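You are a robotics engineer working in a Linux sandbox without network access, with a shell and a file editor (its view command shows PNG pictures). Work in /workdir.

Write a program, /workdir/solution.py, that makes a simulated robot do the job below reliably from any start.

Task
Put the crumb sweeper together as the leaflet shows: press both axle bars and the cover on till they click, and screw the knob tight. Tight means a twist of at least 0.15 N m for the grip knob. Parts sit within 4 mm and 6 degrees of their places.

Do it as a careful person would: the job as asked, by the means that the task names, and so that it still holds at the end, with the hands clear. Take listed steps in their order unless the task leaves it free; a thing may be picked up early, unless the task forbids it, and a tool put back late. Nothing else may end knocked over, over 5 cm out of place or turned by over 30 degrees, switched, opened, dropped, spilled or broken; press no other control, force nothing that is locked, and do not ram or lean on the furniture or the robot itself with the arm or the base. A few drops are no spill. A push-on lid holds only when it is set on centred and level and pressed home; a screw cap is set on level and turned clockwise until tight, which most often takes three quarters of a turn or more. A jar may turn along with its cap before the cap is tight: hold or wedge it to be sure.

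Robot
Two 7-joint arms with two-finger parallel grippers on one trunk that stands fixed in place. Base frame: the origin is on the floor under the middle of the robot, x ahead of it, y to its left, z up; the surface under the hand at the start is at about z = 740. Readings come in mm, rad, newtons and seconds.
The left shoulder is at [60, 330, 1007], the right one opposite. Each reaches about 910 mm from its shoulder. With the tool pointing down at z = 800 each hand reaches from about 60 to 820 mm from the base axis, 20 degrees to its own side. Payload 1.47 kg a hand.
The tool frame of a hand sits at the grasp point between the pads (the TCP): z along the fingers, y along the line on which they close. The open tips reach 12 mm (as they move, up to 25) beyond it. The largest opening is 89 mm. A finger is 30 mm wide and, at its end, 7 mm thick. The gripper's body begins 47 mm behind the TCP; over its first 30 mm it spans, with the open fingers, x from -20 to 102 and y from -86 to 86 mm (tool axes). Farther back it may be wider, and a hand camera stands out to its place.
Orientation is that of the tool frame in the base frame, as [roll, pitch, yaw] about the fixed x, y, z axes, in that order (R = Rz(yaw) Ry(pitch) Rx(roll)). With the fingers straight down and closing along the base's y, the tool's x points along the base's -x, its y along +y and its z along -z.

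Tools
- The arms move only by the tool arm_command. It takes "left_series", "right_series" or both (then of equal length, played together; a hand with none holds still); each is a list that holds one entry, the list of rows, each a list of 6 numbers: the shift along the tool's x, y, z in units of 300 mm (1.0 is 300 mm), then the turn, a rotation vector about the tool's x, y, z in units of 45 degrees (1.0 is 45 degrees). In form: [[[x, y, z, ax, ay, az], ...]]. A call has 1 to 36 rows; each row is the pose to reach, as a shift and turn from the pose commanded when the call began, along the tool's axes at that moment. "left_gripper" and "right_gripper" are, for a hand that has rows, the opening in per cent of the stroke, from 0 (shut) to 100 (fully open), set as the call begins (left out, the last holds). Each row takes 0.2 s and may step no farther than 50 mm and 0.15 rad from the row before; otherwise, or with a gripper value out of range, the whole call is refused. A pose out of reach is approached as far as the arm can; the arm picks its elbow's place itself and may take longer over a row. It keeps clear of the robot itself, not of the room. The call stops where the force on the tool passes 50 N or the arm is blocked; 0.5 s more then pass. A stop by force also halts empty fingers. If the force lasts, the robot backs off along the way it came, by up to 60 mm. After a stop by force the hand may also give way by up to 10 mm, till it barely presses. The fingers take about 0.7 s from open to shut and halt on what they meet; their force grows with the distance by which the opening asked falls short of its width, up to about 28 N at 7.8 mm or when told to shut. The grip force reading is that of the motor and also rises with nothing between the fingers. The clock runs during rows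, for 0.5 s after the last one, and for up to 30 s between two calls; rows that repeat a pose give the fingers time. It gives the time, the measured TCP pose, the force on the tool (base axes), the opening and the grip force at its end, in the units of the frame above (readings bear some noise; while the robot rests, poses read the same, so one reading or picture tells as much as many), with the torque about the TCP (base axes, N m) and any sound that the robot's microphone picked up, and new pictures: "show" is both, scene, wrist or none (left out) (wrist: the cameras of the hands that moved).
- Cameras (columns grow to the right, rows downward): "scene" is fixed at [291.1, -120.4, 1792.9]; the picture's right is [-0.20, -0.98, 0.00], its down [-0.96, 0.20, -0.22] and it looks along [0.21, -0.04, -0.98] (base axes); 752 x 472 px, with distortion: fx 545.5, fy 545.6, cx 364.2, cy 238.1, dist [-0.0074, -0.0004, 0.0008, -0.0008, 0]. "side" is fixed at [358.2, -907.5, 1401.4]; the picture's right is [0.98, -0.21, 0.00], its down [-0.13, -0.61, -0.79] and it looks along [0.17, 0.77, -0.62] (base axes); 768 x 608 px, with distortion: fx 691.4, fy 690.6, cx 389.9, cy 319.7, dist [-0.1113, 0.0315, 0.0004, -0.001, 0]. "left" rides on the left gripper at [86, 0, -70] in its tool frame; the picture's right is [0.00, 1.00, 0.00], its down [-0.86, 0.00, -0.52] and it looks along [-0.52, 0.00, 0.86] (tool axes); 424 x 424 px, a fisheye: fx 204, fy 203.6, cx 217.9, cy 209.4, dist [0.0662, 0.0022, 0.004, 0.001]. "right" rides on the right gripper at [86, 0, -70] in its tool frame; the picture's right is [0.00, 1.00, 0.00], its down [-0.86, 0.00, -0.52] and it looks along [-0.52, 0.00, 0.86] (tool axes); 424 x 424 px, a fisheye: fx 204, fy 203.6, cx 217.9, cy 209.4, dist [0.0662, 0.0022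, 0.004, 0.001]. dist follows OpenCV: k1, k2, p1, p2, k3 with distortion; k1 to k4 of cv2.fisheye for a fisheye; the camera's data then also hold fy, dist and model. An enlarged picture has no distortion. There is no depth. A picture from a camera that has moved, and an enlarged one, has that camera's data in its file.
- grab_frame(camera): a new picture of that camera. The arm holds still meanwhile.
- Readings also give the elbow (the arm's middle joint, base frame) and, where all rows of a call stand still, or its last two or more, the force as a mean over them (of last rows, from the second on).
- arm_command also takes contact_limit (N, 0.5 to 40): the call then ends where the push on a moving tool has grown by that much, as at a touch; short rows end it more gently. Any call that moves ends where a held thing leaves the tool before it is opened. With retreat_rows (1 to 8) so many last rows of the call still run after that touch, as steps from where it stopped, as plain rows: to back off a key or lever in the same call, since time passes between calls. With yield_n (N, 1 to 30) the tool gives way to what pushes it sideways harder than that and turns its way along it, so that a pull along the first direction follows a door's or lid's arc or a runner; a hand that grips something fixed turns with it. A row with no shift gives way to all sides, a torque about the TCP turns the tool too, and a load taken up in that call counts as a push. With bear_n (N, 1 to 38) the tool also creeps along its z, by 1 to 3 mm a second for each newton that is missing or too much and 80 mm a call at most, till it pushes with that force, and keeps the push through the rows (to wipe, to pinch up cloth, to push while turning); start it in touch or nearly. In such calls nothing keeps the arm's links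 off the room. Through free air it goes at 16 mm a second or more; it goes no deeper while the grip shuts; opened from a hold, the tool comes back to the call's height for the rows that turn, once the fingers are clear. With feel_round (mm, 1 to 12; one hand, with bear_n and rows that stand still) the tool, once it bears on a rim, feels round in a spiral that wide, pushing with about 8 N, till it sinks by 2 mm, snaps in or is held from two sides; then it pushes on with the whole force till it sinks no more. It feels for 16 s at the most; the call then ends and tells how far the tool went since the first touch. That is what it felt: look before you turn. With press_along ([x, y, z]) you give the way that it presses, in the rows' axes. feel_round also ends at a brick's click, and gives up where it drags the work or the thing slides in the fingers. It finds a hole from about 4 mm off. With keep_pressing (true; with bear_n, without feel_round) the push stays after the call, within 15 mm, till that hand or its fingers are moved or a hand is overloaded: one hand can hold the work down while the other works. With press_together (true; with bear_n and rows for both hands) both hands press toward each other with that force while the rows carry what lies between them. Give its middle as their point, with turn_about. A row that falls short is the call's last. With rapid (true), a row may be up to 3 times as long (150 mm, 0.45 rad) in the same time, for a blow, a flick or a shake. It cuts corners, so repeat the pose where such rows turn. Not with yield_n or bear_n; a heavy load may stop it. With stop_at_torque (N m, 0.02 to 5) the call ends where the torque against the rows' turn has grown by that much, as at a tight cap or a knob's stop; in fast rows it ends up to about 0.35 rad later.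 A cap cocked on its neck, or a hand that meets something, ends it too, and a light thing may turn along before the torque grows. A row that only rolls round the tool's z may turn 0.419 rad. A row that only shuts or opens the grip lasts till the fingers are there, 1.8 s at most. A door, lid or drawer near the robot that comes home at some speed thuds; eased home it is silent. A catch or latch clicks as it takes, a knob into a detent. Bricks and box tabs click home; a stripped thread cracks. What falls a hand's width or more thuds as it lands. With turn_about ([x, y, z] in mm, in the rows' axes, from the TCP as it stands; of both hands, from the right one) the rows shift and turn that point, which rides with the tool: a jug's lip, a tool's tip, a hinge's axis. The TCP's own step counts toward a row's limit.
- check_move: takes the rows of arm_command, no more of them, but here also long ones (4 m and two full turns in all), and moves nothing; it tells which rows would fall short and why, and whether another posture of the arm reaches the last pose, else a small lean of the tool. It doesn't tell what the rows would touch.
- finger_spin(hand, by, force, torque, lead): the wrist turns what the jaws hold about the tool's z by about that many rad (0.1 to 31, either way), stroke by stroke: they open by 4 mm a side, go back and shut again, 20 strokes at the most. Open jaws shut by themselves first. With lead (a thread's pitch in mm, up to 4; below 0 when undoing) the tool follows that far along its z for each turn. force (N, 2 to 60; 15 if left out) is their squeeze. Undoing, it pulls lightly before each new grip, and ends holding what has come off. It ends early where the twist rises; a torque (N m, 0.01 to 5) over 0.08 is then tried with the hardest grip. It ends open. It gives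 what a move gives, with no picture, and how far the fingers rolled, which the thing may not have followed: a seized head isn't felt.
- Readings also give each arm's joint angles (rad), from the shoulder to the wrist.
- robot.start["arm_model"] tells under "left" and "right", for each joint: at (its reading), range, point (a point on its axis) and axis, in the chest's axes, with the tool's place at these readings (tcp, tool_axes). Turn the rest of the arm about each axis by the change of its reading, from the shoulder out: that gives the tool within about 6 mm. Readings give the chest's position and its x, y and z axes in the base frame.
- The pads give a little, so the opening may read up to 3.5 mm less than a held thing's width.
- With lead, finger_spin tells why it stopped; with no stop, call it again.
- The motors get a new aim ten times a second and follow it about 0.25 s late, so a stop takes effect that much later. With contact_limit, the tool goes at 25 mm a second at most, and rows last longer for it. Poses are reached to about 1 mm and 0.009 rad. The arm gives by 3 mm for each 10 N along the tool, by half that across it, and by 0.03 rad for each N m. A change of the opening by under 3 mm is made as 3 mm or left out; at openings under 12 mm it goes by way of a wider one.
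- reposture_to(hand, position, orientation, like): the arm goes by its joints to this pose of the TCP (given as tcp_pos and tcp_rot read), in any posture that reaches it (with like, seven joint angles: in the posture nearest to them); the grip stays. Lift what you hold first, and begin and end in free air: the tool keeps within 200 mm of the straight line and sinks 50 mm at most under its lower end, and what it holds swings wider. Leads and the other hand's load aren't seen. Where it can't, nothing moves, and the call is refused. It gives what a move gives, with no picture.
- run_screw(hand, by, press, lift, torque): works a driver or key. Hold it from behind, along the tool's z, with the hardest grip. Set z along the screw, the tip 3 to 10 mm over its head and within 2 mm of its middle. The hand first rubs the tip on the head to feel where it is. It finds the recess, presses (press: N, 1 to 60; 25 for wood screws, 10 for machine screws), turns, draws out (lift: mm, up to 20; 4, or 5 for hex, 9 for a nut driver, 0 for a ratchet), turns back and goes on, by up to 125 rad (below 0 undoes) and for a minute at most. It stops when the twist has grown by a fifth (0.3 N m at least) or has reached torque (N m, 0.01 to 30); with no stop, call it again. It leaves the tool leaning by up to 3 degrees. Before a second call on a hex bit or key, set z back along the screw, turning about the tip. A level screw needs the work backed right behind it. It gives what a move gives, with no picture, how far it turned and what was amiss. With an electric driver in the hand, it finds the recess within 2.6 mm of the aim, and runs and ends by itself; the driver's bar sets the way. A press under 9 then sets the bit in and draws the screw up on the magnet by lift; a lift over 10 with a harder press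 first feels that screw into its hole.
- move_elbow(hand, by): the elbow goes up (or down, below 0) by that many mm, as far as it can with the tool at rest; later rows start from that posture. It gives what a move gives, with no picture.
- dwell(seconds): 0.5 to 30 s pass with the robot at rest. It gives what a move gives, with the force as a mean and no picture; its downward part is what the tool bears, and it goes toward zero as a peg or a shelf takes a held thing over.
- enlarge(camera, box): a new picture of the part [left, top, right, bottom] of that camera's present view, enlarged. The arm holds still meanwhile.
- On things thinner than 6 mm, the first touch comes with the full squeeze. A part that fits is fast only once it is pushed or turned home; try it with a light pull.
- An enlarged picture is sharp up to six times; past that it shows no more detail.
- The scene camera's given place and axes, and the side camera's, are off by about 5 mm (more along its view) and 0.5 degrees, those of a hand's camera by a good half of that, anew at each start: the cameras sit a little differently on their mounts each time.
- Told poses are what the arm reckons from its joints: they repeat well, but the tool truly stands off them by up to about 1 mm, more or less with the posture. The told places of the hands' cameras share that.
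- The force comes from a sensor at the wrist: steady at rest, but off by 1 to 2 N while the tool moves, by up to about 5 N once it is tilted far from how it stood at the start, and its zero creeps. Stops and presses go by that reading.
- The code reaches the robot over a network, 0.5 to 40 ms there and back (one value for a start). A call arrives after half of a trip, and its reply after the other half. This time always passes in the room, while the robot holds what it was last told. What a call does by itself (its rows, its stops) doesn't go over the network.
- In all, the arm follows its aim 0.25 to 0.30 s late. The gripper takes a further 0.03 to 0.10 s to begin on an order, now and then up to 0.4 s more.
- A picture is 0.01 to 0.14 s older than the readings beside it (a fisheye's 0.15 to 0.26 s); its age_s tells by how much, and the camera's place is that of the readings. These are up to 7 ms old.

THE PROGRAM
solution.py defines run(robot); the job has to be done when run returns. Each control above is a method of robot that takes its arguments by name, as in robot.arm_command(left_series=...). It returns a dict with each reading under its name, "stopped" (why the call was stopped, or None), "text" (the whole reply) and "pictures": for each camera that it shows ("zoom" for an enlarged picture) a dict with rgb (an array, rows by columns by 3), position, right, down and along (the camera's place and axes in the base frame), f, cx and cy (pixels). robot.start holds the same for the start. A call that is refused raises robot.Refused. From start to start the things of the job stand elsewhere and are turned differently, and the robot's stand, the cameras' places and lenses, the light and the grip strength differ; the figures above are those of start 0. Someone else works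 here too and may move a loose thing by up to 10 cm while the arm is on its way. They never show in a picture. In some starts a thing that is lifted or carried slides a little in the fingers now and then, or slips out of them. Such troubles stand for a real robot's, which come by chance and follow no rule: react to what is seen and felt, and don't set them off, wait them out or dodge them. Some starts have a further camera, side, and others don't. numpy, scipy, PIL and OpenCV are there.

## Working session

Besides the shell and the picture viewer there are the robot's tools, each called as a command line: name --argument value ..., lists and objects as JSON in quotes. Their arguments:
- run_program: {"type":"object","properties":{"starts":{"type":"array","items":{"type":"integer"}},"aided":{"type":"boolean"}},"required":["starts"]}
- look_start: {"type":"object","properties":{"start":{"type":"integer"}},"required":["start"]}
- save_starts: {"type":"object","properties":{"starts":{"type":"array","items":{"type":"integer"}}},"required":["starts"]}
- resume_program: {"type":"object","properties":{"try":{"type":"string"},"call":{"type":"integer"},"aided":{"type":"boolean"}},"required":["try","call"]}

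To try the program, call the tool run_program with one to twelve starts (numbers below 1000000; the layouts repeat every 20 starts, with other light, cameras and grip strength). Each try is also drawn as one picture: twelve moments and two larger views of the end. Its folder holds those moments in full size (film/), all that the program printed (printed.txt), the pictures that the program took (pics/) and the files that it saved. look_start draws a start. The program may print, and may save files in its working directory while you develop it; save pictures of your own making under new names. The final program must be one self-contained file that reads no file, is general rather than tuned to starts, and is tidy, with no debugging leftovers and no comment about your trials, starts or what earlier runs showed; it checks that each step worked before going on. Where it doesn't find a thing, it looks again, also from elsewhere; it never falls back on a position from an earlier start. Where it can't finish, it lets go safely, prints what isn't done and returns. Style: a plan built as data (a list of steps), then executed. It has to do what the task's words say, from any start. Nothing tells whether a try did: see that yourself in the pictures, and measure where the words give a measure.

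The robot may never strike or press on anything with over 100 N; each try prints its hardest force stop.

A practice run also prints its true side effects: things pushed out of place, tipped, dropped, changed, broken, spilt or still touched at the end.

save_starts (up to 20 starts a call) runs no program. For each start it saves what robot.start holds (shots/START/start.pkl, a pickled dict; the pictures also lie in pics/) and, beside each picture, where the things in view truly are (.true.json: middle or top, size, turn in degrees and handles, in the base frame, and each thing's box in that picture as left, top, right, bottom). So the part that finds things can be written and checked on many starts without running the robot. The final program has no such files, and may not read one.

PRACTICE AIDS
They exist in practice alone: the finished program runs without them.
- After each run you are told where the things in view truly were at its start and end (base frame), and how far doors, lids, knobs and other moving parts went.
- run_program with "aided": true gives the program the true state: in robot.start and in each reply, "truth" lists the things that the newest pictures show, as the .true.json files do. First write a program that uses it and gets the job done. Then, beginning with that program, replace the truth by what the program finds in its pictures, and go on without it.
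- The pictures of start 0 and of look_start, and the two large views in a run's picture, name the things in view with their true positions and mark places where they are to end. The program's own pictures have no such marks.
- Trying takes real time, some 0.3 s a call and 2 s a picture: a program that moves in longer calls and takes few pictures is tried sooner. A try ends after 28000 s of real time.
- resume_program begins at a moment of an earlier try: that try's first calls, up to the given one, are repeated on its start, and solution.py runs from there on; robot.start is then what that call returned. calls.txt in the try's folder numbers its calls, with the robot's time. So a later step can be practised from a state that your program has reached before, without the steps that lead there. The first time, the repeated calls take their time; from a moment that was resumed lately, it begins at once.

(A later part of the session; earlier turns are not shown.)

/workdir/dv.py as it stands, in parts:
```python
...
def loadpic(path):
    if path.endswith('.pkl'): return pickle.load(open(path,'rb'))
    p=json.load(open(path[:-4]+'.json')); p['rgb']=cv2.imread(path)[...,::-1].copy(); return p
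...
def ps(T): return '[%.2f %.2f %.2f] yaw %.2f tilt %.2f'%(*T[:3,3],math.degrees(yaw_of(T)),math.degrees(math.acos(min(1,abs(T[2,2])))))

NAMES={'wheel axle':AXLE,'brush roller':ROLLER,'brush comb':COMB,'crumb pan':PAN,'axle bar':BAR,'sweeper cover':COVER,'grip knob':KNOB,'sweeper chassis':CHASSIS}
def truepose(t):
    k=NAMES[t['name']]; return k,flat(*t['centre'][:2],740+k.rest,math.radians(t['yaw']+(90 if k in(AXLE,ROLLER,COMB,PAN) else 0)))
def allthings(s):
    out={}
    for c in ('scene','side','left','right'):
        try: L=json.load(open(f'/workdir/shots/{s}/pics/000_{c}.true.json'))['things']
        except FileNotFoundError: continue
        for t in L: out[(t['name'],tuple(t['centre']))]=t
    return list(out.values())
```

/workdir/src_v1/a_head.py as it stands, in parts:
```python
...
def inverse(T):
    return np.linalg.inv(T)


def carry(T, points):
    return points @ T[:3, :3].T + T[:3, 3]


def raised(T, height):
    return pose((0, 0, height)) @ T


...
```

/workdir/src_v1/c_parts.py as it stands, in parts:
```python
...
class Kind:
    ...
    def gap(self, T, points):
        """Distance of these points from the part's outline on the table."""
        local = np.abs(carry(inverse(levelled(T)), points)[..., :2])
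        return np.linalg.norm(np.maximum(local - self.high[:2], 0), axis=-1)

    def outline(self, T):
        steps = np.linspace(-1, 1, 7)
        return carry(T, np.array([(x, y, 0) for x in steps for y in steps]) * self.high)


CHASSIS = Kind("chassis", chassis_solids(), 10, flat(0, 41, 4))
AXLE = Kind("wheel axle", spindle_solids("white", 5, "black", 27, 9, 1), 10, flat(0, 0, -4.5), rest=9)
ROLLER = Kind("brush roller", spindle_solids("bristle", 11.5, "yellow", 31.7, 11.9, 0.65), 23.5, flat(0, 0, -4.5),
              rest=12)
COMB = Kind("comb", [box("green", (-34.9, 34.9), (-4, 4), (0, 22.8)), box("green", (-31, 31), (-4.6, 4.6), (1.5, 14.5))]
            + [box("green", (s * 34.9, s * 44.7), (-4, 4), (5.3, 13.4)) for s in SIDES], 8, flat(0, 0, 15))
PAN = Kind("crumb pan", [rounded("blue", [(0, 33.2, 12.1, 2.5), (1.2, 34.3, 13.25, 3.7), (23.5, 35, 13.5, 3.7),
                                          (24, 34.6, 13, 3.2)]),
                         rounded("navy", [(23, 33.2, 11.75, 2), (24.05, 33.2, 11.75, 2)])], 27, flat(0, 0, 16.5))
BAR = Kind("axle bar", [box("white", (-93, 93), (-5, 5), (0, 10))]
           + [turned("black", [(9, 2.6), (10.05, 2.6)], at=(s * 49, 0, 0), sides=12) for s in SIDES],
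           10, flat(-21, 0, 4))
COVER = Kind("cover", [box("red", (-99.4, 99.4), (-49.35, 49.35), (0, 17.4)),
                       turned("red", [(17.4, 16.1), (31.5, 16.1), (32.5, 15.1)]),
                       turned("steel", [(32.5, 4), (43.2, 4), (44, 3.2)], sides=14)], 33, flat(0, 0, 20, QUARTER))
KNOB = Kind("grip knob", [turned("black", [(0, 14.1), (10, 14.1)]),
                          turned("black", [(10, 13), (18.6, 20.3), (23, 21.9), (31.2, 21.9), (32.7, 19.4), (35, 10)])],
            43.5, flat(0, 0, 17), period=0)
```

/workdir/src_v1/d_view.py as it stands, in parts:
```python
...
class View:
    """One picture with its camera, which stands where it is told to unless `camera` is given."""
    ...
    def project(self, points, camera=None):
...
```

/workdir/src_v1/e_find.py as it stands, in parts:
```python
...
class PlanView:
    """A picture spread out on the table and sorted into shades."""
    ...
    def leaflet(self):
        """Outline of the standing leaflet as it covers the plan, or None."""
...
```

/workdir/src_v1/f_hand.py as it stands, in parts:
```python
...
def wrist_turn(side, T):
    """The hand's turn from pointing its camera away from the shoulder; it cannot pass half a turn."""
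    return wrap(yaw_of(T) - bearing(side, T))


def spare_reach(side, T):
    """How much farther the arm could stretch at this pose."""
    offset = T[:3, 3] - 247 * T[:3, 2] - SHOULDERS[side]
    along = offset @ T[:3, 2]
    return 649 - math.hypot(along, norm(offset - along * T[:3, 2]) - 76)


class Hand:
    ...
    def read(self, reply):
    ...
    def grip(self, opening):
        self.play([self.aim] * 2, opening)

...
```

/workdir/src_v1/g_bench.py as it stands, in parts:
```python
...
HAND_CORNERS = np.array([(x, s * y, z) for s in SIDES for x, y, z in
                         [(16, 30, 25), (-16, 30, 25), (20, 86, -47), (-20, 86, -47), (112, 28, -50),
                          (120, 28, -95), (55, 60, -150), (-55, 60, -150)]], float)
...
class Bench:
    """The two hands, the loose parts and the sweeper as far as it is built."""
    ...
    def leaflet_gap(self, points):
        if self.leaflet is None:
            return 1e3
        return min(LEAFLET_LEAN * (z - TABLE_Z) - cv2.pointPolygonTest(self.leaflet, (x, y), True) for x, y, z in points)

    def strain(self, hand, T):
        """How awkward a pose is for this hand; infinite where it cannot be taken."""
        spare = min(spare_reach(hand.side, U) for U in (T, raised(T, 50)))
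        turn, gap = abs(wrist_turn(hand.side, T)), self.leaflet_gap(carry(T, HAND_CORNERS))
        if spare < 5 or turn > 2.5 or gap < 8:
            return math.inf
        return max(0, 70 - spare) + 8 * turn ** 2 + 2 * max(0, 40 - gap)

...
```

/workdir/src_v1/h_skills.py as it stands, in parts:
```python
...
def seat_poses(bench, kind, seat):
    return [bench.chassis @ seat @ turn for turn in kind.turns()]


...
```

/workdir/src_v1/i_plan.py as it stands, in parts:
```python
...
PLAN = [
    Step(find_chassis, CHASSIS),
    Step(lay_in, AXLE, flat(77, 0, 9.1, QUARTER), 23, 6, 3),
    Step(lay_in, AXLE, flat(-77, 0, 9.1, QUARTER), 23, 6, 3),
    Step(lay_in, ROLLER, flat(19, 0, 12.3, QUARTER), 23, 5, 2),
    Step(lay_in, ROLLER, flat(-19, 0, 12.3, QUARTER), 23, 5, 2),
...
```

```bash
cd /workdir && cat dx.py dv.py sm.py e4.py m11.py; ls runs/016_start116 runs/016_start116/film | head -60; cat shots/16/pics/*scene.true.json | head -c 3000
```

```text
import pickle,sys,time
np.set_printoptions(precision=2,suppress=True,linewidth=190)
_LOG=[None]; _N=[0]; _B=[None]
def log(*a):
    if _LOG[0] is None: _LOG[0]=open('log.txt','w',buffering=1)
    print(*a,file=_LOG[0])
def ps(T): return '[%.2f %.2f %.2f] yaw %.2f tilt %.2f'%(*T[:3,3],math.degrees(yaw_of(T)),math.degrees(math.acos(min(1,abs(T[2,2])))))
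def tool(x,y,z,yawdeg,lean=0): return flat(x,y,z,math.radians(yawdeg))@FINGERS_DOWN@pose(turn=(0,math.radians(lean),0))
def _who(d=2):
    f=sys._getframe(d); out=[]
    while f and len(out)<3:
        if f.f_code.co_name not in('play','go','<lambda>','_call','_refine','call'): out.append(f.f_code.co_name)
        f=f.f_back
    return '<'.join(out)
class _Robot:
    def __init__(s,r): s._r=r; s.start=r.start; s.Refused=r.Refused
    def __getattr__(s,name):
        def _call(**k):
            try: R=getattr(s._r,name)(**k)
            except s.Refused as e: log('REFUSED',name,e); raise
            _N[0]+=1
            if name=='grab_frame':
                p=dict(R['pictures'][k['camera']]); b=_B[0]
                for h in (b.hands if b else []):
                    if h.side==k['camera']: p.update(tcp=h.pose,open=h.opening,mount=h.mount,table_z=h.table_z,held=h.held and (h.held.kind.name,h.held.grip))
                if b: p.update(chassis=b.chassis,fitted=[(t.kind.name,t.pose) for t in b.fitted],loose=[(t.kind.name,t.pose) for t in b.loose],leaflet=b.leaflet)
                pickle.dump(p,open('c%03d.pkl'%_N[0],'wb')); log('#%d pic'%_N[0],k['camera'],_who())
            else:
                side=k.get('hand') or ('left' if 'left_series' in k else 'right')
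                extra=[(q[:130],R[q]) for q in R if not q.startswith(('left','right','chest','stops so')) and q not in('stopped','text','time','pictures','truth')]
                T=np.eye(4); T[:3,:3]=Rotation.from_euler('xyz',R[side+'_tcp_rot']).as_matrix(); T[:3,3]=R[side+'_tcp_pos']
                log('#%d %.0fs'%(_N[0],R['time']),_who(),side[0],ps(T),'F',np.array(R[side+'_contact_force']),'T',np.array(R[side+'_torque']),'o',R[side+'_opening'],'q7 %.2f'%R[side+'_joint angles'][6],*[('STOP '+a[11:18]+str(b)[:(0 if 'as much as' in str(b) else 150)] if a.startswith('stopped') else '%s: %s'%(a,b)) for a,b in extra])
            if 'truth' in R and name=='grab_frame': s.truth=R['truth']
            return R
        return _call
_r0=refine
def _refine(view,solids,T,sigma,others=(),prior=None):
    f=_r0(view,solids,T,sigma,others,prior); w=_who(); b=_B[0]; P=f.pose
    if w.startswith('measure_held'): P=inverse(b.active.held.kind.grip())@inverse(b.active.pose)@P
    if w.startswith(('lay_in','knob_height')): P=inverse(b.chassis)@P
    if not w.startswith('find'): log('      fit',w.split('<')[0],ps(P),'sup %.2f n %d'%(f.support,f.count))
    return f
refine=_refine
_i0=Bench.__init__
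def _init(s,*a): _i0(s,*a); _B[0]=s
Bench.__init__=_init
_s0=Bench.survey
def _survey(s,*a):
    _s0(s,*a); log('SURVEY',None if s.chassis is None else ps(s.chassis),[(t.kind.name.split()[-1],*map(int,t.pose[:2,3])) for t in s.loose])
Bench.survey=_survey
_S0=Setback.__init__
def _sb(s,*a): _S0(s,*a); log('SETBACK',*a)
Setback.__init__=_sb
_p0=pick
def pick(bench,hand,kind,P,lean):
    log('== PICK',kind.name,hand.side,'lean',lean); return _p0(bench,hand,kind,P,lean)
_b0=Hand.bear
def _bear(s,*a,**k):
    c=_b0(s,*a,**k); b=_B[0]
    if s.held and b.chassis is not None:
        P=s.pose@s.held.grip; log('      BEAR',s.held.kind.name,ps(inverse(b.chassis)@P),'contact',carry(inverse(P),c)[:2])
    return c
Hand.bear=_bear
_a0=PlanView.agreement
def _agree(s,*a):
    r=_a0(s,*a); log('      AGREE %.2f'%r); return r
PlanView.agreement=_agree
_run0=run
def run(robot):
    t=time.time(); _run0(_Robot(robot)); log('END real %.0f s'%(time.time()-t))
# development helpers
import glob,pickle,json,sys,time
for f in sorted(glob.glob('/workdir/src/*.py')):
    exec(compile(open(f).read(),f,'exec'))
np.set_printoptions(precision=2,suppress=True,linewidth=170)
def loadpic(path):
    if path.endswith('.pkl'): return pickle.load(open(path,'rb'))
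    p=json.load(open(path[:-4]+'.json')); p['rgb']=cv2.imread(path)[...,::-1].copy(); return p
def draw(view,fits,s=2,gain=1.4,label=''):
    im=cv2.resize(np.clip(view.rgb[...,::-1]*float(gain),0,255).astype(np.uint8),None,fx=s,fy=s,interpolation=cv2.INTER_CUBIC)
    for f in fits:
        if f is None or f.points is None: continue
        px=view.project(carry(f.pose,f.points)); m=((px-f.targets)*f.across).sum(1)
        for p,e,w in zip(px,m,f.weights):
            col=(0,255,0) if (w>0 and abs(e)<1) else ((0,200,255) if w>0 else (0,0,255))
            cv2.circle(im,tuple(np.round(((p+.5)*s-.5)*16).astype(int)),12,col,-1,cv2.LINE_AA,4)
    cv2.putText(im,label,(4,14),0,0.5,(0,255,255))
    return im
def tile(ims,cols,out):
    h=max(i.shape[0] for i in ims); w=max(i.shape[1] for i in ims)
    W=np.zeros((h*((len(ims)+cols-1)//cols),w*cols,3),np.uint8)
    for k,i in enumerate(ims): W[(k//cols)*h:(k//cols)*h+i.shape[0],(k%cols)*w:(k%cols)*w+i.shape[1]]=i
    cv2.imwrite(out,W)
def ps(T): return '[%.2f %.2f %.2f] yaw %.2f tilt %.2f'%(*T[:3,3],math.degrees(yaw_of(T)),math.degrees(math.acos(min(1,abs(T[2,2])))))

NAMES={'wheel axle':AXLE,'brush roller':ROLLER,'brush comb':COMB,'crumb pan':PAN,'axle bar':BAR,'sweeper cover':COVER,'grip knob':KNOB,'sweeper chassis':CHASSIS}
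def truepose(t):
    k=NAMES[t['name']]; return k,flat(*t['centre'][:2],740+k.rest,math.radians(t['yaw']+(90 if k in(AXLE,ROLLER,COMB,PAN) else 0)))
def allthings(s):
    out={}
    for c in ('scene','side','left','right'):
        try: L=json.load(open(f'/workdir/shots/{s}/pics/000_{c}.true.json'))['things']
        except FileNotFoundError: continue
        for t in L: out[(t['name'],tuple(t['centre']))]=t
    return list(out.values())
import sys,re,glob
for d in sorted(glob.glob('runs/%s_*'%sys.argv[1])):
    L=open(d+'/log.txt').read().split('\n')
    bears=[l for l in L if 'BEAR' in l and 'knob' not in l]
    picks=[l[8:] for l in L if l.startswith('== PICK')]
    tq=[re.search(r' T \[(.*?)\]',l).group(1).split()[-1] for l in L if 'roll<turn_tight' in l]
    kh=[l.split()[4].rstrip(']') if l.split()[2]!='[' else l.split()[5].rstrip(']') for l in L if 'fit knob_height' in l]
    print(d[5:],'picks',len(picks),'lean',[p for p in picks if not p.endswith('lean 0')],'bears',len(bears),'strokes',len(kh)-1,'knob z',kh[-1:],'tq',tq,L[-2][:20])
    for i,l in enumerate(L):
        if 'SETBACK' in l or 'REFUSED' in l: print('    ',i+1,l[:100])
        elif 'left the tool' in l or 'passed its limit' in l or 'blocked' in l or 'thud' in l or 'crack' in l: print('    ',i+1,l[:90],'...',l[l.find('q7'):][:120])

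def tr(robot,hand):
    v=hand.look()
    log('   TRUTH',[(t.get('name'),{k:t[k] for k in t if k in('centre','yaw')}) for t in robot.truth if 'knob' in t.get('name','') or 'cover' in t.get('name','')])
def run(robot):
    robot=_Robot(robot)
    hand=Hand(robot,'right')
    _B[0]=None
    class B: chassis=None; hands=[]; fitted=[]; loose=[]; leaflet=None
    _B[0]=B
    tr(robot,hand)
    twist(hand,3.1,0.15); tr(robot,hand)
    hand.bear(16,rows=4); tr(robot,hand)
    twist(hand,0.3,0.03); tr(robot,hand)
    hand.bear(20,rows=4)
    for k in range(12):
        s=hand.aim
        hand.play([s@pose(turn=(0,0,-0.0175))]*2,bear_n=20)
        hand.aim=s@pose(turn=(0,0,-0.0175))
        if k%4==3: tr(robot,hand)
    for k in range(16):
        s=hand.aim
        hand.play([s@pose(turn=(0,0,0.0175))]*2,bear_n=20)
        hand.aim=s@pose(turn=(0,0,0.0175))
        if k%4==3: tr(robot,hand)
    hand.rise(0); hand.grip(55); hand.rise(30)
exec(open('dv.py').read())
ims=[]
for n in sys.argv[2:]:
    p=loadpic(f'runs/{sys.argv[1]}/{n}.pkl'); ims.append(draw(View(p),[],1.2,1.5,n))
tile(ims,4,'v/a.png')
runs/016_start116:
c003.pkl
c005.pkl
c007.pkl
c012.pkl
c014.pkl
c017.pkl
c024.pkl
c026.pkl
c028.pkl
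c033.pkl
c035.pkl
c041.pkl
c043.pkl
c048.pkl
c050.pkl
c056.pkl
c058.pkl
c063.pkl
c065.pkl
c072.pkl
c074.pkl
c079.pkl
c081.pkl
c087.pkl
c089.pkl
c094.pkl
c096.pkl
c102.pkl
c104.pkl
c109.pkl
c111.pkl
c118.pkl
c120.pkl
c125.pkl
c127.pkl
c133.pkl
c135.pkl
c140.pkl
c142.pkl
c148.pkl
c150.pkl
c155.pkl
c157.pkl
c164.pkl
c166.pkl
c171.pkl
c173.pkl
c179.pkl
c181.pkl
c186.pkl
c188.pkl
c194.pkl
c196.pkl
c201.pkl
c203.pkl
c210.pkl
c212.pkl
c217.pkl
c219.pkl
{"time_s": 0.0, "things": [{"name": "sweeper chassis", "centre": [574.0, 1.0, 754.0], "size": [192.0, 92.0, 27.0], "yaw": 162.0, "tilt": 0, "foot_top_z": [740.0, 767.0], "box": [345, 157, 422, 245]}, {"name": "wheel axle", "centre": [264.0, -39.0, 749.0], "size": [18.0, 90.0, 18.0], "yaw": 41.0, "tilt": 0, "foot_top_z": [740.0, 758.0], "box": [358, 324, 397, 348]}, {"name": "brush roller", "centre": [503.0, 110.0, 752.0], "size": [24.0, 90.0, 24.0], "yaw": -86.0, "tilt": 0, "foot_top_z": [740.0, 764.0], "box": [323, 201, 338, 238]}, {"name": "crumb pan", "centre": [436.0, 294.0, 752.0], "size": [27.0, 70.0, 24.0], "yaw": -113.0, "tilt": 0, "foot_top_z": [740.0, 764.0], "box": [226, 217, 256, 250]}, {"name": "wheel axle", "centre": [540.0, 323.0, 749.0], "size": [18.0, 90.0, 18.0], "yaw": 28.0, "tilt": 0, "foot_top_z": [740.0, 758.0], "box": [224, 188, 248, 197]}, {"name": "brush roller", "centre": [657.0, 249.0, 752.0], "size": [24.0, 90.0, 24.0], "yaw": -35.0, "tilt": 0, "foot_top_z": [740.0, 764.0], "box": [271, 137, 299, 163]}, {"name": "crumb pan", "centre": [400.0, 72.0, 752.0], "size": [27.0, 70.0, 24.0], "yaw": -96.0, "tilt": 0, "foot_top_z": [740.0, 764.0], "box": [327, 247, 348, 283]}, {"name": "brush comb", "centre": [369.0, 144.0, 751.0], "size": [8.0, 90.0, 23.0], "yaw": -94.0, "tilt": 0, "foot_top_z": [740.0, 763.0],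 "box": [294, 254, 310, 294]}, {"name": "axle bar", "centre": [331.0, -20.0, 745.0], "size": [186.0, 10.0, 10.0], "yaw": -90.0, "tilt": 0, "foot_top_z": [740.0, 750.0], "box": [330, 294, 418, 315]}, {"name": "axle bar", "centre": [392.0, -110.0, 745.0], "size": [186.0, 10.0, 10.0], "yaw": -101.0, "tilt": 0, "foot_top_z": [740.0, 750.0], "box": [379, 267, 464, 302]}, {"name": "sweeper cover", "centre": [556.0, -220.0, 762.0], "size": [199.0, 99.0, 44.0], "yaw": 139.0, "tilt": 0, "foot_top_z": [740.0, 784.0], "box": [432, 227, 513, 266]}, {"name": "grip knob", "centre": [358.0, -373.0, 757.0], "size": [44.0, 44.0, 35.0], "yaw": 23.0, "tilt": 0, "foot_top_z": [740.0, 775.0], "box": [535, 307, 556, 329]}]}
```

View /workdir/start0/pics/000_side.png

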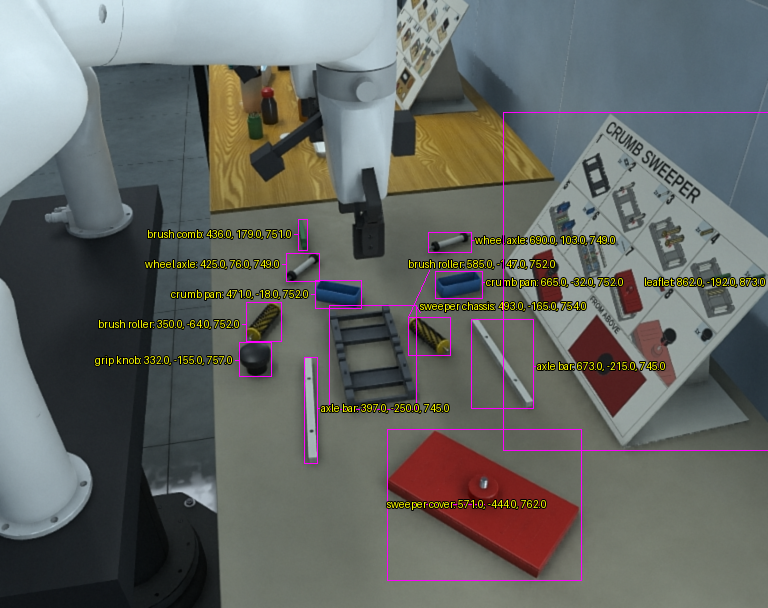

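```bash
cd /workdir && ls runs/016_start116 | grep -v pkl; ls runs/016_start116/film shots/16/pics; cat > m21.py <<'EOF'
exec(open('dv.py').read())
p=loadpic('runs/016_start116/c005.pkl')
print(p['leaflet'], ps(p['chassis']))
for s in range(20):
    for t in allthings(s):
        if t['name']=='leaflet': print(s,t); break
class R: start=pickle.load(open('shots/16/start.pkl','rb'))
b=Bench(R,[]); b.leaflet=p['leaflet']; b.chassis=p['chassis']
for st in PLAN[1:]:
  for h in b.hands:
    for P in seat_poses(b,st.kind,st.seat)[:2]:
        T=P@inverse(st.kind.grip())
        print(st.kind.name,h.side,ps(T),'spare %.0f %.0f turn %.2f gap %.0f'%(spare_reach(h.side,T),spare_reach(h.side,raised(T,50)),wrist_turn(h.side,T),b.leaflet_gap(carry(T,HAND_CORNERS))), b.strain(h,T))
EOF
python3 m21.py
```

```text
calls.txt
film
film.png
log.txt
pics
printed.txt
solution.py
runs/016_start116/film:
00_0s.png
01_30s.png
02_47s.png
03_74s.png
04_98s.png
05_118s.png
06_150s.png
07_178s.png
08_223s.png
09_277s.png
10_327s.png
11_388s.png

shots/16/pics:
000_left.json
000_left.png
000_left.true.json
000_right.json
000_right.png
000_right.true.json
000_scene.json
000_scene.png
000_scene.true.json
000_side.json
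000_side.png
000_side.true.json
[[ 938. -350.]
 [ 942. -246.]
 [ 942. -220.]
 [ 936.  150.]
 [ 912.  150.]
 [ 890.  148.]
 [ 850.  144.]
 [ 752.  134.]
 [ 714.  130.]
 [ 708.  128.]
 [ 708.    0.]
 [ 712. -170.]
 [ 714. -242.]
 [ 716. -288.]
 [ 718. -290.]
 [ 722. -292.]
 [ 746. -300.]
 [ 878. -340.]
 [ 898. -346.]
 [ 912. -350.]] [580.24 11.96 740.00] yaw 161.51 tilt 0.01
0 {'name': 'leaflet', 'centre': [862.0, -192.0, 873.0], 'size': [420.0, 193.0, 265.0], 'yaw': -89.0, 'tilt': 0, 'foot_top_z': [740.0, 1005.0], 'box': [151, 264, 322, 341]}
1 {'name': 'leaflet', 'centre': [787.0, -132.0, 873.0], 'size': [420.0, 193.0, 265.0], 'yaw': -91.0, 'tilt': 0, 'foot_top_z': [740.0, 1005.0], 'box': [119, 258, 329, 334]}
2 {'name': 'leaflet', 'centre': [802.0, 39.0, 873.0], 'size': [420.0, 193.0, 265.0], 'yaw': -93.0, 'tilt': 0, 'foot_top_z': [740.0, 1005.0], 'box': [162, 222, 376, 349]}
4 {'name': 'leaflet', 'centre': [834.0, -68.0, 873.0], 'size': [420.0, 193.0, 265.0], 'yaw': -91.0, 'tilt': 0, 'foot_top_z': [740.0, 1005.0], 'box': [125, 265, 333, 367]}
5 {'name': 'leaflet', 'centre': [863.0, -59.0, 873.0], 'size': [420.0, 193.0, 265.0], 'yaw': -98.0, 'tilt': 0, 'foot_top_z': [740.0, 1005.0], 'box': [190, 229, 399, 354]}
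6 {'name': 'leaflet', 'centre': [789.0, -114.0, 873.0], 'size': [420.0, 193.0, 265.0], 'yaw': -89.0, 'tilt': 0, 'foot_top_z': [740.0, 1005.0], 'box': [171, 219, 433, 384]}
11 {'name': 'leaflet', 'centre': [823.0, -239.0, 873.0], 'size': [420.0, 193.0, 265.0], 'yaw': -96.0, 'tilt': 0, 'foot_top_z': [740.0, 1005.0], 'box': [142, 254, 332, 355]}
13 {'name': 'leaflet', 'centre': [836.0, -189.0, 873.0], 'size': [420.0, 193.0, 265.0], 'yaw': -91.0, 'tilt': 0, 'foot_top_z': [740.0, 1005.0], 'box': [81, 241, 276, 365]}
19 {'name': 'leaflet', 'centre': [808.0, -110.0, 873.0], 'size': [420.0, 193.0, 265.0], 'yaw': -93.0, 'tilt': 0, 'foot_top_z': [740.0, 1005.0], 'box': [129, 259, 324, 349]}
wheel axle left [507.21 36.37 769.72] yaw -108.49 tilt 0.01 spare 190 186 turn -1.31 gap 144 13.77955383020031
wheel axle left [507.21 36.37 769.72] yaw 71.51 tilt 0.01 spare 190 186 turn 1.83 gap 144 26.76700338099833
wheel axle right [507.21 36.37 769.72] yaw -108.49 tilt 0.01 spare 147 143 turn -2.58 gap 144 inf
wheel axle right [507.21 36.37 769.72] yaw 71.51 tilt 0.01 spare 147 143 turn 0.56 gap 144 2.5244745880557136
wheel axle left [653.26 -12.46 769.74] yaw -108.49 tilt 0.01 spare 40 37 turn -1.37 gap -2 inf
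wheel axle left [653.26 -12.46 769.74] yaw 71.51 tilt 0.01 spare 40 37 turn 1.77 gap -2 inf
wheel axle right [653.26 -12.46 769.74] yaw -108.49 tilt 0.01 spare 52 49 turn -2.38 gap -2 inf
wheel axle right [653.26 -12.46 769.74] yaw 71.51 tilt 0.01 spare 52 49 turn 0.76 gap -2 inf
brush roller left [562.21 17.98 772.84] yaw -108.49 tilt 0.01 spare 134 130 turn -1.34 gap 90 14.310990497093966
brush roller left [562.21 17.98 772.84] yaw 71.51 tilt 0.01 spare 134 130 turn 1.80 gap 90 26.038352456272438
brush roller right [562.21 17.98 772.84] yaw -108.49 tilt 0.01 spare 114 110 turn -2.50 gap 90 49.976654289254036
brush roller right [562.21 17.98 772.84] yaw 71.51 tilt 0.01 spare 114 110 turn 0.64 gap 90 3.299123865001361
brush roller left [598.25 5.93 772.85] yaw -108.49 tilt 0.01 spare 97 93 turn -1.35 gap 54 14.611821619173769
brush roller left [598.25 5.93 772.85] yaw 71.51 tilt 0.01 spare 97 93 turn 1.79 gap 54 25.636243601675602
brush roller right [598.25 5.93 772.85] yaw -108.49 tilt 0.01 spare 90 87 turn -2.45 gap 54 48.07626987672711
brush roller right [598.25 5.93 772.85] yaw 71.51 tilt 0.01 spare 90 87 turn 0.69 gap 54 3.810540299499543
comb left [580.23 11.96 786.50] yaw -108.49 tilt 0.01 spare 115 110 turn -1.34 gap 77 14.465554575968028
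comb left [580.23 11.96 786.50] yaw 71.51 tilt 0.01 spare 115 110 turn 1.80 gap 77 25.830839754893564
comb right [580.23 11.96 786.50] yaw -108.49 tilt 0.01 spare 102 97 turn -2.47 gap 77 49.00400480024866
comb right [580.23 11.96 786.50] yaw 71.51 tilt 0.01 spare 102 97 turn 0.67 gap 77 3.55503417048498
crumb pan left [533.76 27.49 784.46] yaw -108.49 tilt 0.01 spare 162 157 turn -1.33 gap 123 14.048103983643253
crumb pan left [533.76 27.49 784.46] yaw 71.51 tilt 0.01 spare 162 157 turn 1.82 gap 123 26.39581575625783
crumb pan right [533.76 27.49 784.46] yaw -108.49 tilt 0.01 spare 131 126 turn -2.54 gap 123 inf
crumb pan right [533.76 27.49 784.46] yaw 71.51 tilt 0.01 spare 131 126 turn 0.60 gap 123 2.896190042045235
crumb pan left [626.70 -3.58 784.47] yaw -108.49 tilt 0.01 spare 67 63 turn -1.36 gap 30 41.58512332727795
crumb pan left [626.70 -3.58 784.47] yaw 71.51 tilt 0.01 spare 67 63 turn 1.78 gap 30 52.11064407000987
crumb pan right [626.70 -3.58 784.47] yaw -108.49 tilt 0.01 spare 71 66 turn -2.42 gap 30 69.88419409916999
crumb pan right [626.70 -3.58 784.47] yaw 71.51 tilt 0.01 spare 71 66 turn 0.73 gap 30 27.396945171424207
axle bar left [587.15 -33.59 789.13] yaw 161.51 tilt 0.01 spare 84 79 turn -2.86 gap 106 inf
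axle bar left [547.31 -20.27 789.12] yaw -18.49 tilt 0.01 spare 124 119 turn 0.30 gap 86 0.7228894941807352
axle bar right [587.15 -33.59 789.13] yaw 161.51 tilt 0.01 spare 119 114 turn 2.31 gap 106 42.56625909973137
axle bar right [547.31 -20.27 789.12] yaw -18.49 tilt 0.01 spare 147 141 turn -0.89 gap 86 6.32050993161414
axle bar left [587.15 -33.59 789.13] yaw 161.51 tilt 0.01 spare 84 79 turn -2.86 gap 106 inf
axle bar left [547.31 -20.27 789.12] yaw -18.49 tilt 0.01 spare 124 119 turn 0.30 gap 86 0.7228894941807352
axle bar right [587.15 -33.59 789.13] yaw 161.51 tilt 0.01 spare 119 114 turn 2.31 gap 106 42.56625909973137
axle bar right [547.31 -20.27 789.12] yaw -18.49 tilt 0.01 spare 147 141 turn -0.89 gap 86 6.32050993161414
axle bar left [613.15 44.18 789.13] yaw 161.51 tilt 0.01 spare 102 97 turn -2.99 gap 80 inf
axle bar left [573.31 57.50 789.13] yaw -18.49 tilt 0.01 spare 143 138 turn 0.17 gap 59 0.21889168200548062
axle bar right [613.15 44.18 789.13] yaw 161.51 tilt 0.01 spare 56 52 turn 2.22 gap 80 57.63507149995775
axle bar right [573.31 57.50 789.13] yaw -18.49 tilt 0.01 spare 81 76 turn -0.97 gap 59 7.516441379777279
axle bar left [613.15 44.18 789.13] yaw 161.51 tilt 0.01 spare 102 97 turn -2.99 gap 80 inf
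axle bar left [573.31 57.50 789.13] yaw -18.49 tilt 0.01 spare 143 138 turn 0.17 gap 59 0.21889168200548062
axle bar right [613.15 44.18 789.13] yaw 161.51 tilt 0.01 spare 56 52 turn 2.22 gap 80 57.63507149995775
axle bar right [573.31 57.50 789.13] yaw -18.49 tilt 0.01 spare 81 76 turn -0.97 gap 59 7.516441379777279
cover left [580.23 11.96 800.33] yaw -108.49 tilt 0.01 spare 114 108 turn -1.34 gap 83 14.465525735965938
cover left [580.23 11.96 800.33] yaw 71.51 tilt 0.01 spare 114 108 turn 1.80 gap 83 25.830878293622277
cover right [580.23 11.96 800.33] yaw -108.49 tilt 0.01 spare 101 95 turn -2.47 gap 83 49.00407623537351
cover right [580.23 11.96 800.33] yaw 71.51 tilt 0.01 spare 101 95 turn 0.67 gap 83 3.5550149299490363
cover left [580.23 11.96 800.33] yaw -108.49 tilt 0.01 spare 114 108 turn -1.34 gap 83 14.465525735965938
cover left [580.23 11.96 800.33] yaw 71.51 tilt 0.01 spare 114 108 turn 1.80 gap 83 25.830878293622277
cover right [580.23 11.96 800.33] yaw -108.49 tilt 0.01 spare 101 95 turn -2.47 gap 83 49.00407623537351
cover right [580.23 11.96 800.33] yaw 71.51 tilt 0.01 spare 101 95 turn 0.67 gap 83 3.5550149299490363
grip knob left [580.22 11.96 828.75] yaw 161.51 tilt 0.01 spare 111 102 turn -2.92 gap 129 inf
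grip knob left [580.22 11.96 828.75] yaw -153.49 tilt 0.01 spare 111 102 turn -2.13 gap 126 36.29810467223895
grip knob right [580.22 11.96 828.75] yaw 161.51 tilt 0.01 spare 98 90 turn 2.24 gap 129 40.04797785791029
grip knob right [580.22 11.96 828.75] yaw -153.49 tilt 0.01 spare 98 90 turn 3.02 gap 126 inf
grip knob left [580.22 11.96 828.75] yaw 161.51 tilt 0.01 spare 111 102 turn -2.92 gap 129 inf
grip knob left [580.22 11.96 828.75] yaw -153.49 tilt 0.01 spare 111 102 turn -2.13 gap 126 36.29810467223895
grip knob right [580.22 11.96 828.75] yaw 161.51 tilt 0.01 spare 98 90 turn 2.24 gap 129 40.04797785791029
grip knob right [580.22 11.96 828.75] yaw -153.49 tilt 0.01 spare 98 90 turn 3.02 gap 126 inf
```

```bash
cd /workdir && python3 -c "
import cv2,numpy as np
a=cv2.imread('shots/16/pics/000_scene.png'); b=cv2.imread('shots/16/pics/000_side.png'); c=cv2.imread('shots/0/pics/000_scene.png')
print(a.shape,b.shape)
W=np.zeros((max(a.shape[0],b.shape[0]),a.shape[1]+b.shape[1],3),np.uint8); W[:a.shape[0],:a.shape[1]]=a; W[:b.shape[0],a.shape[1]:]=b
cv2.imwrite('v/a.png',W)"; grep -l leaflet shots/16/pics/*.true.json; cat shots/16/pics/000_side.json | head -c 900
```

```text
(472, 752, 3) (608, 768, 3)
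{"position": [809.0, 653.7, 1869.8], "right": [-0.8507, 0.5257, 0.0], "down": [0.4338, 0.702, -0.5647], "along": [-0.2969, -0.4804, -0.8253], "f": 757.4, "cx": 389.9, "cy": 319.7, "fy": 756.5, "dist": [-0.1113, 0.0315, 0.0004, -0.001, 0], "model": "radial", "age_s": 0.088}
```

View /workdir/v/a.png

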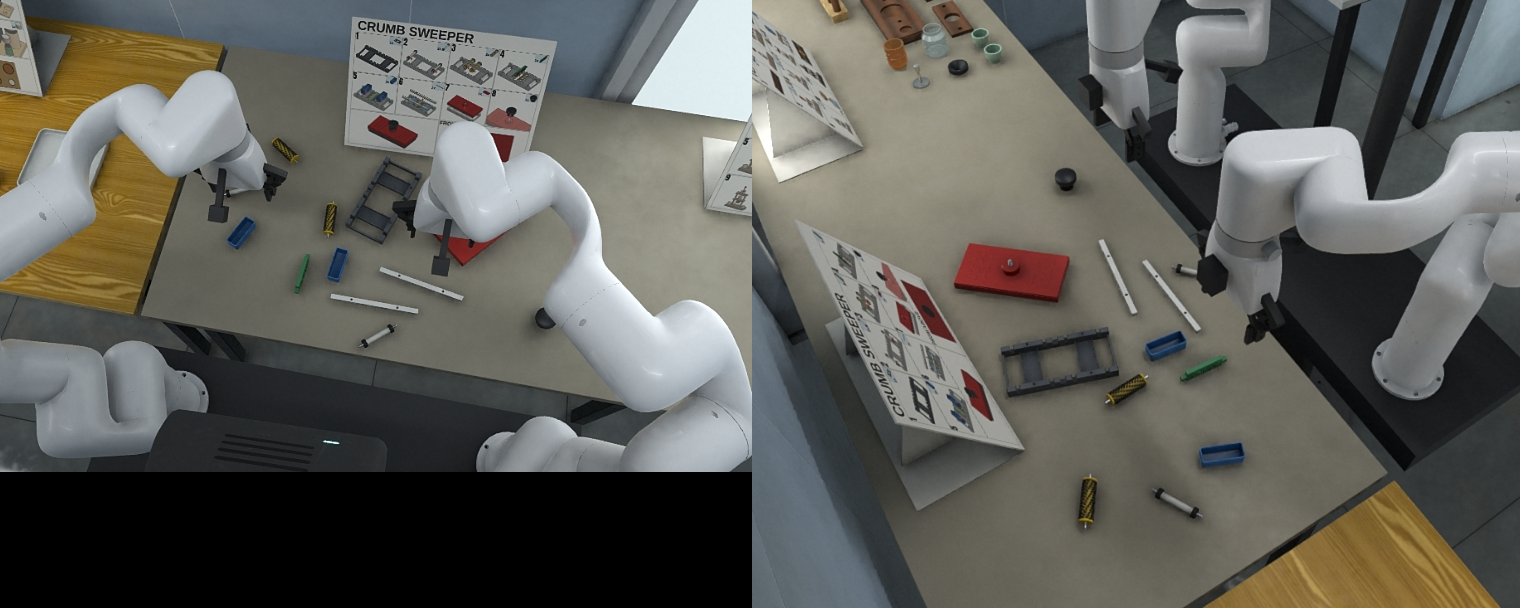

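```bash
cd /workdir && cat > m22.py <<'EOF'
exec(open('dv.py').read())
from scipy.optimize import least_squares
def hit(v,px,z):
    r=least_squares(lambda xy:v.project(np.array([[xy[0],xy[1],z]]))[0]-px,[700,0]); return r.x
v=View(loadpic('shots/16/pics/000_scene.png')); w=View(loadpic('shots/16/pics/000_side.png'))
print(hit(v,(353,17),1005),hit(v,(557,43),1005),hit(v,(345,145),740))
print(hit(w,(1024-752,450),740),hit(w,(900-752,424),1005),hit(w,(797-752,221),1005))
r=least_squares(lambda p:np.r_[v.project(p[None])[0]-(353,17),w.project(p[None])[0]-(900-752,424)],[800,100,1000]); print(r.x,r.fun)
r=least_squares(lambda p:np.r_[v.project(p[None])[0]-(345,145),w.project(p[None])[0]-(1024-752,450)],[800,100,1000]); print(r.x,r.fun)
v=View(loadpic('start0/pics/000_side.png'))
print(hit(v,(611,115),1005),hit(v,(503,250),740),hit(v,(624,445),740))
EOF
python3 m22.py
```

```text
[852.86 122.42] [ 863.46 -295.31] [706.8  117.65]
[700.5  113.84] [846.03 125.34] [ 857.03 -291.33]
[ 847.02  124.81 1006.79] [-1.7   1.41 -1.24 -0.59]
[701.51 117.15 747.71] [-0.32  0.23 -0.25 -0.1 ]
[906.26   7.56] [776.87  64.45] [ 773.51 -404.01]
```

```bash
cd /workdir && cat > m23.py <<'EOF'
exec(open('dv.py').read())
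im=np.full((1000,700,3),255,np.uint8)
def px(p): return (int(p[0]-200),int(500-p[1]))
col={CHASSIS:(0,0,0),AXLE:(120,120,120),ROLLER:(0,180,220),COMB:(0,160,0),PAN:(255,0,0),BAR:(200,160,200),COVER:(0,0,255),KNOB:(60,60,0)}
for s in range(20):
    L=allthings(s); T=[truepose(t) for t in L if t['name'] in NAMES]
    st=pickle.load(open(f'shots/{s}/start.pkl','rb'))
    pl=PlanView(View(st['pictures']['scene'])).leaflet()
    c=[P for k,P in T if k is CHASSIS]
    mind=min(k.gap(P,k2.outline(Q)).min() for i,(k,P) in enumerate(T) for j,(k2,Q) in enumerate(T) if i!=j)
    ext=np.vstack([k.outline(P) for k,P in T])
    print(s,len(T),ps(c[0]) if c else None,'min gap %.0f'%mind,'x %.0f..%.0f y %.0f..%.0f'%(ext[:,0].min(),ext[:,0].max(),ext[:,1].min(),ext[:,1].max()),'leaflet x',None if pl is None else pl[:,0].min(),'chest',st['chest position'],'side' in st['pictures'])
    for k,P in T:
        o=carry(P,np.array([(1,1,0),(1,-1,0),(-1,-1,0),(-1,1,0)])*k.high)
        cv2.polylines(im,[np.array([px(p) for p in o])],True,col[k],2 if k is CHASSIS else 1,cv2.LINE_AA)
cv2.imwrite('v/a.png',cv2.rotate(im,cv2.ROTATE_90_COUNTERCLOCKWISE))
EOF
python3 m23.py
```

```text
0 12 [493.00 -165.00 740.00] yaw -91.00 tilt 0.00 min gap 16 x 302..735 y -551..224 leaflet x 754.0 chest [-0.2, -0.0, 1006.9] True
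1 12 [415.00 -49.00 740.00] yaw -71.00 tilt 0.00 min gap 22 x 230..623 y -460..258 leaflet x 560.0 chest [0.1, 0.2, 1006.9] True
2 12 [495.00 13.00 740.00] yaw -88.00 tilt 0.00 min gap 22 x 271..678 y -278..363 leaflet x 614.0 chest [0.0, -0.2, 1006.9] True
3 12 [529.00 -31.00 740.00] yaw -23.00 tilt 0.00 min gap 25 x 320..756 y -485..346 leaflet x 796.0 chest [0.0, 0.0, 1007.1] True
4 12 [506.00 -28.00 740.00] yaw -111.00 tilt 0.00 min gap 17 x 336..726 y -465..388 leaflet x 568.0 chest [-0.1, -0.2, 1006.8] True
5 12 [540.00 -150.00 740.00] yaw -90.00 tilt 0.00 min gap 24 x 322..711 y -539..207 leaflet x 560.0 chest [0.0, 0.1, 1006.9] True
6 12 [381.00 -76.00 740.00] yaw 112.00 tilt 0.00 min gap 20 x 225..655 y -467..369 leaflet x 682.0 chest [0.0, 0.1, 1007.0] True
7 12 [510.00 27.00 740.00] yaw 180.00 tilt 0.00 min gap 28 x 314..717 y -323..410 leaflet x 738.0 chest [0.1, 0.1, 1007.0] True
8 12 [552.00 -123.00 740.00] yaw -93.00 tilt 0.00 min gap 25 x 326..758 y -518..191 leaflet x 560.0 chest [-0.1, -0.0, 1007.0] True
9 12 [428.00 -85.00 740.00] yaw -97.00 tilt 0.00 min gap 15 x 268..628 y -474..354 leaflet x 580.0 chest [0.0, -0.0, 1006.9] True
10 12 [697.00 -101.00 740.00] yaw 92.00 tilt 0.00 min gap 28 x 375..806 y -486..233 leaflet x 826.0 chest [-0.0, 0.1, 1006.9] True
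11 12 [500.00 -206.00 740.00] yaw -180.00 tilt 0.00 min gap 27 x 299..682 y -509..228 leaflet x 560.0 chest [-0.2, -0.0, 1007.0] True
12 12 [538.00 -232.00 740.00] yaw -86.00 tilt 0.00 min gap 27 x 368..802 y -574..211 leaflet x 812.0 chest [-0.1, 0.2, 1006.7] True
13 12 [525.00 -20.00 740.00] yaw -84.00 tilt 0.00 min gap 15 x 376..721 y -439..351 leaflet x 736.0 chest [-0.1, -0.1, 1006.9] True
14 12 [540.00 -150.00 740.00] yaw -90.00 tilt 0.00 min gap 19 x 328..701 y -515..254 leaflet x 778.0 chest [0.1, -0.2, 1007.0] True
15 12 [481.00 -105.00 740.00] yaw -91.00 tilt 0.00 min gap 26 x 289..683 y -446..222 leaflet x 560.0 chest [0.1, -0.1, 1007.1] True
16 12 [574.00 1.00 740.00] yaw 162.00 tilt 0.00 min gap 23 x 228..693 y -402..367 leaflet x 560.0 chest [0.0, 0.2, 1007.1] True
17 12 [419.00 -79.00 740.00] yaw 0.00 tilt 0.00 min gap 19 x 291..706 y -510..221 leaflet x 740.0 chest [0.0, -0.1, 1007.0] True
18 12 [588.00 -9.00 740.00] yaw 90.00 tilt 0.00 min gap 21 x 301..678 y -308..402 leaflet x 560.0 chest [-0.2, -0.1, 1007.0] True
19 12 [564.00 -151.00 740.00] yaw 90.00 tilt 0.00 min gap 18 x 241..731 y -395..242 leaflet x 704.0 chest [0.1, -0.0, 1006.9] True
```

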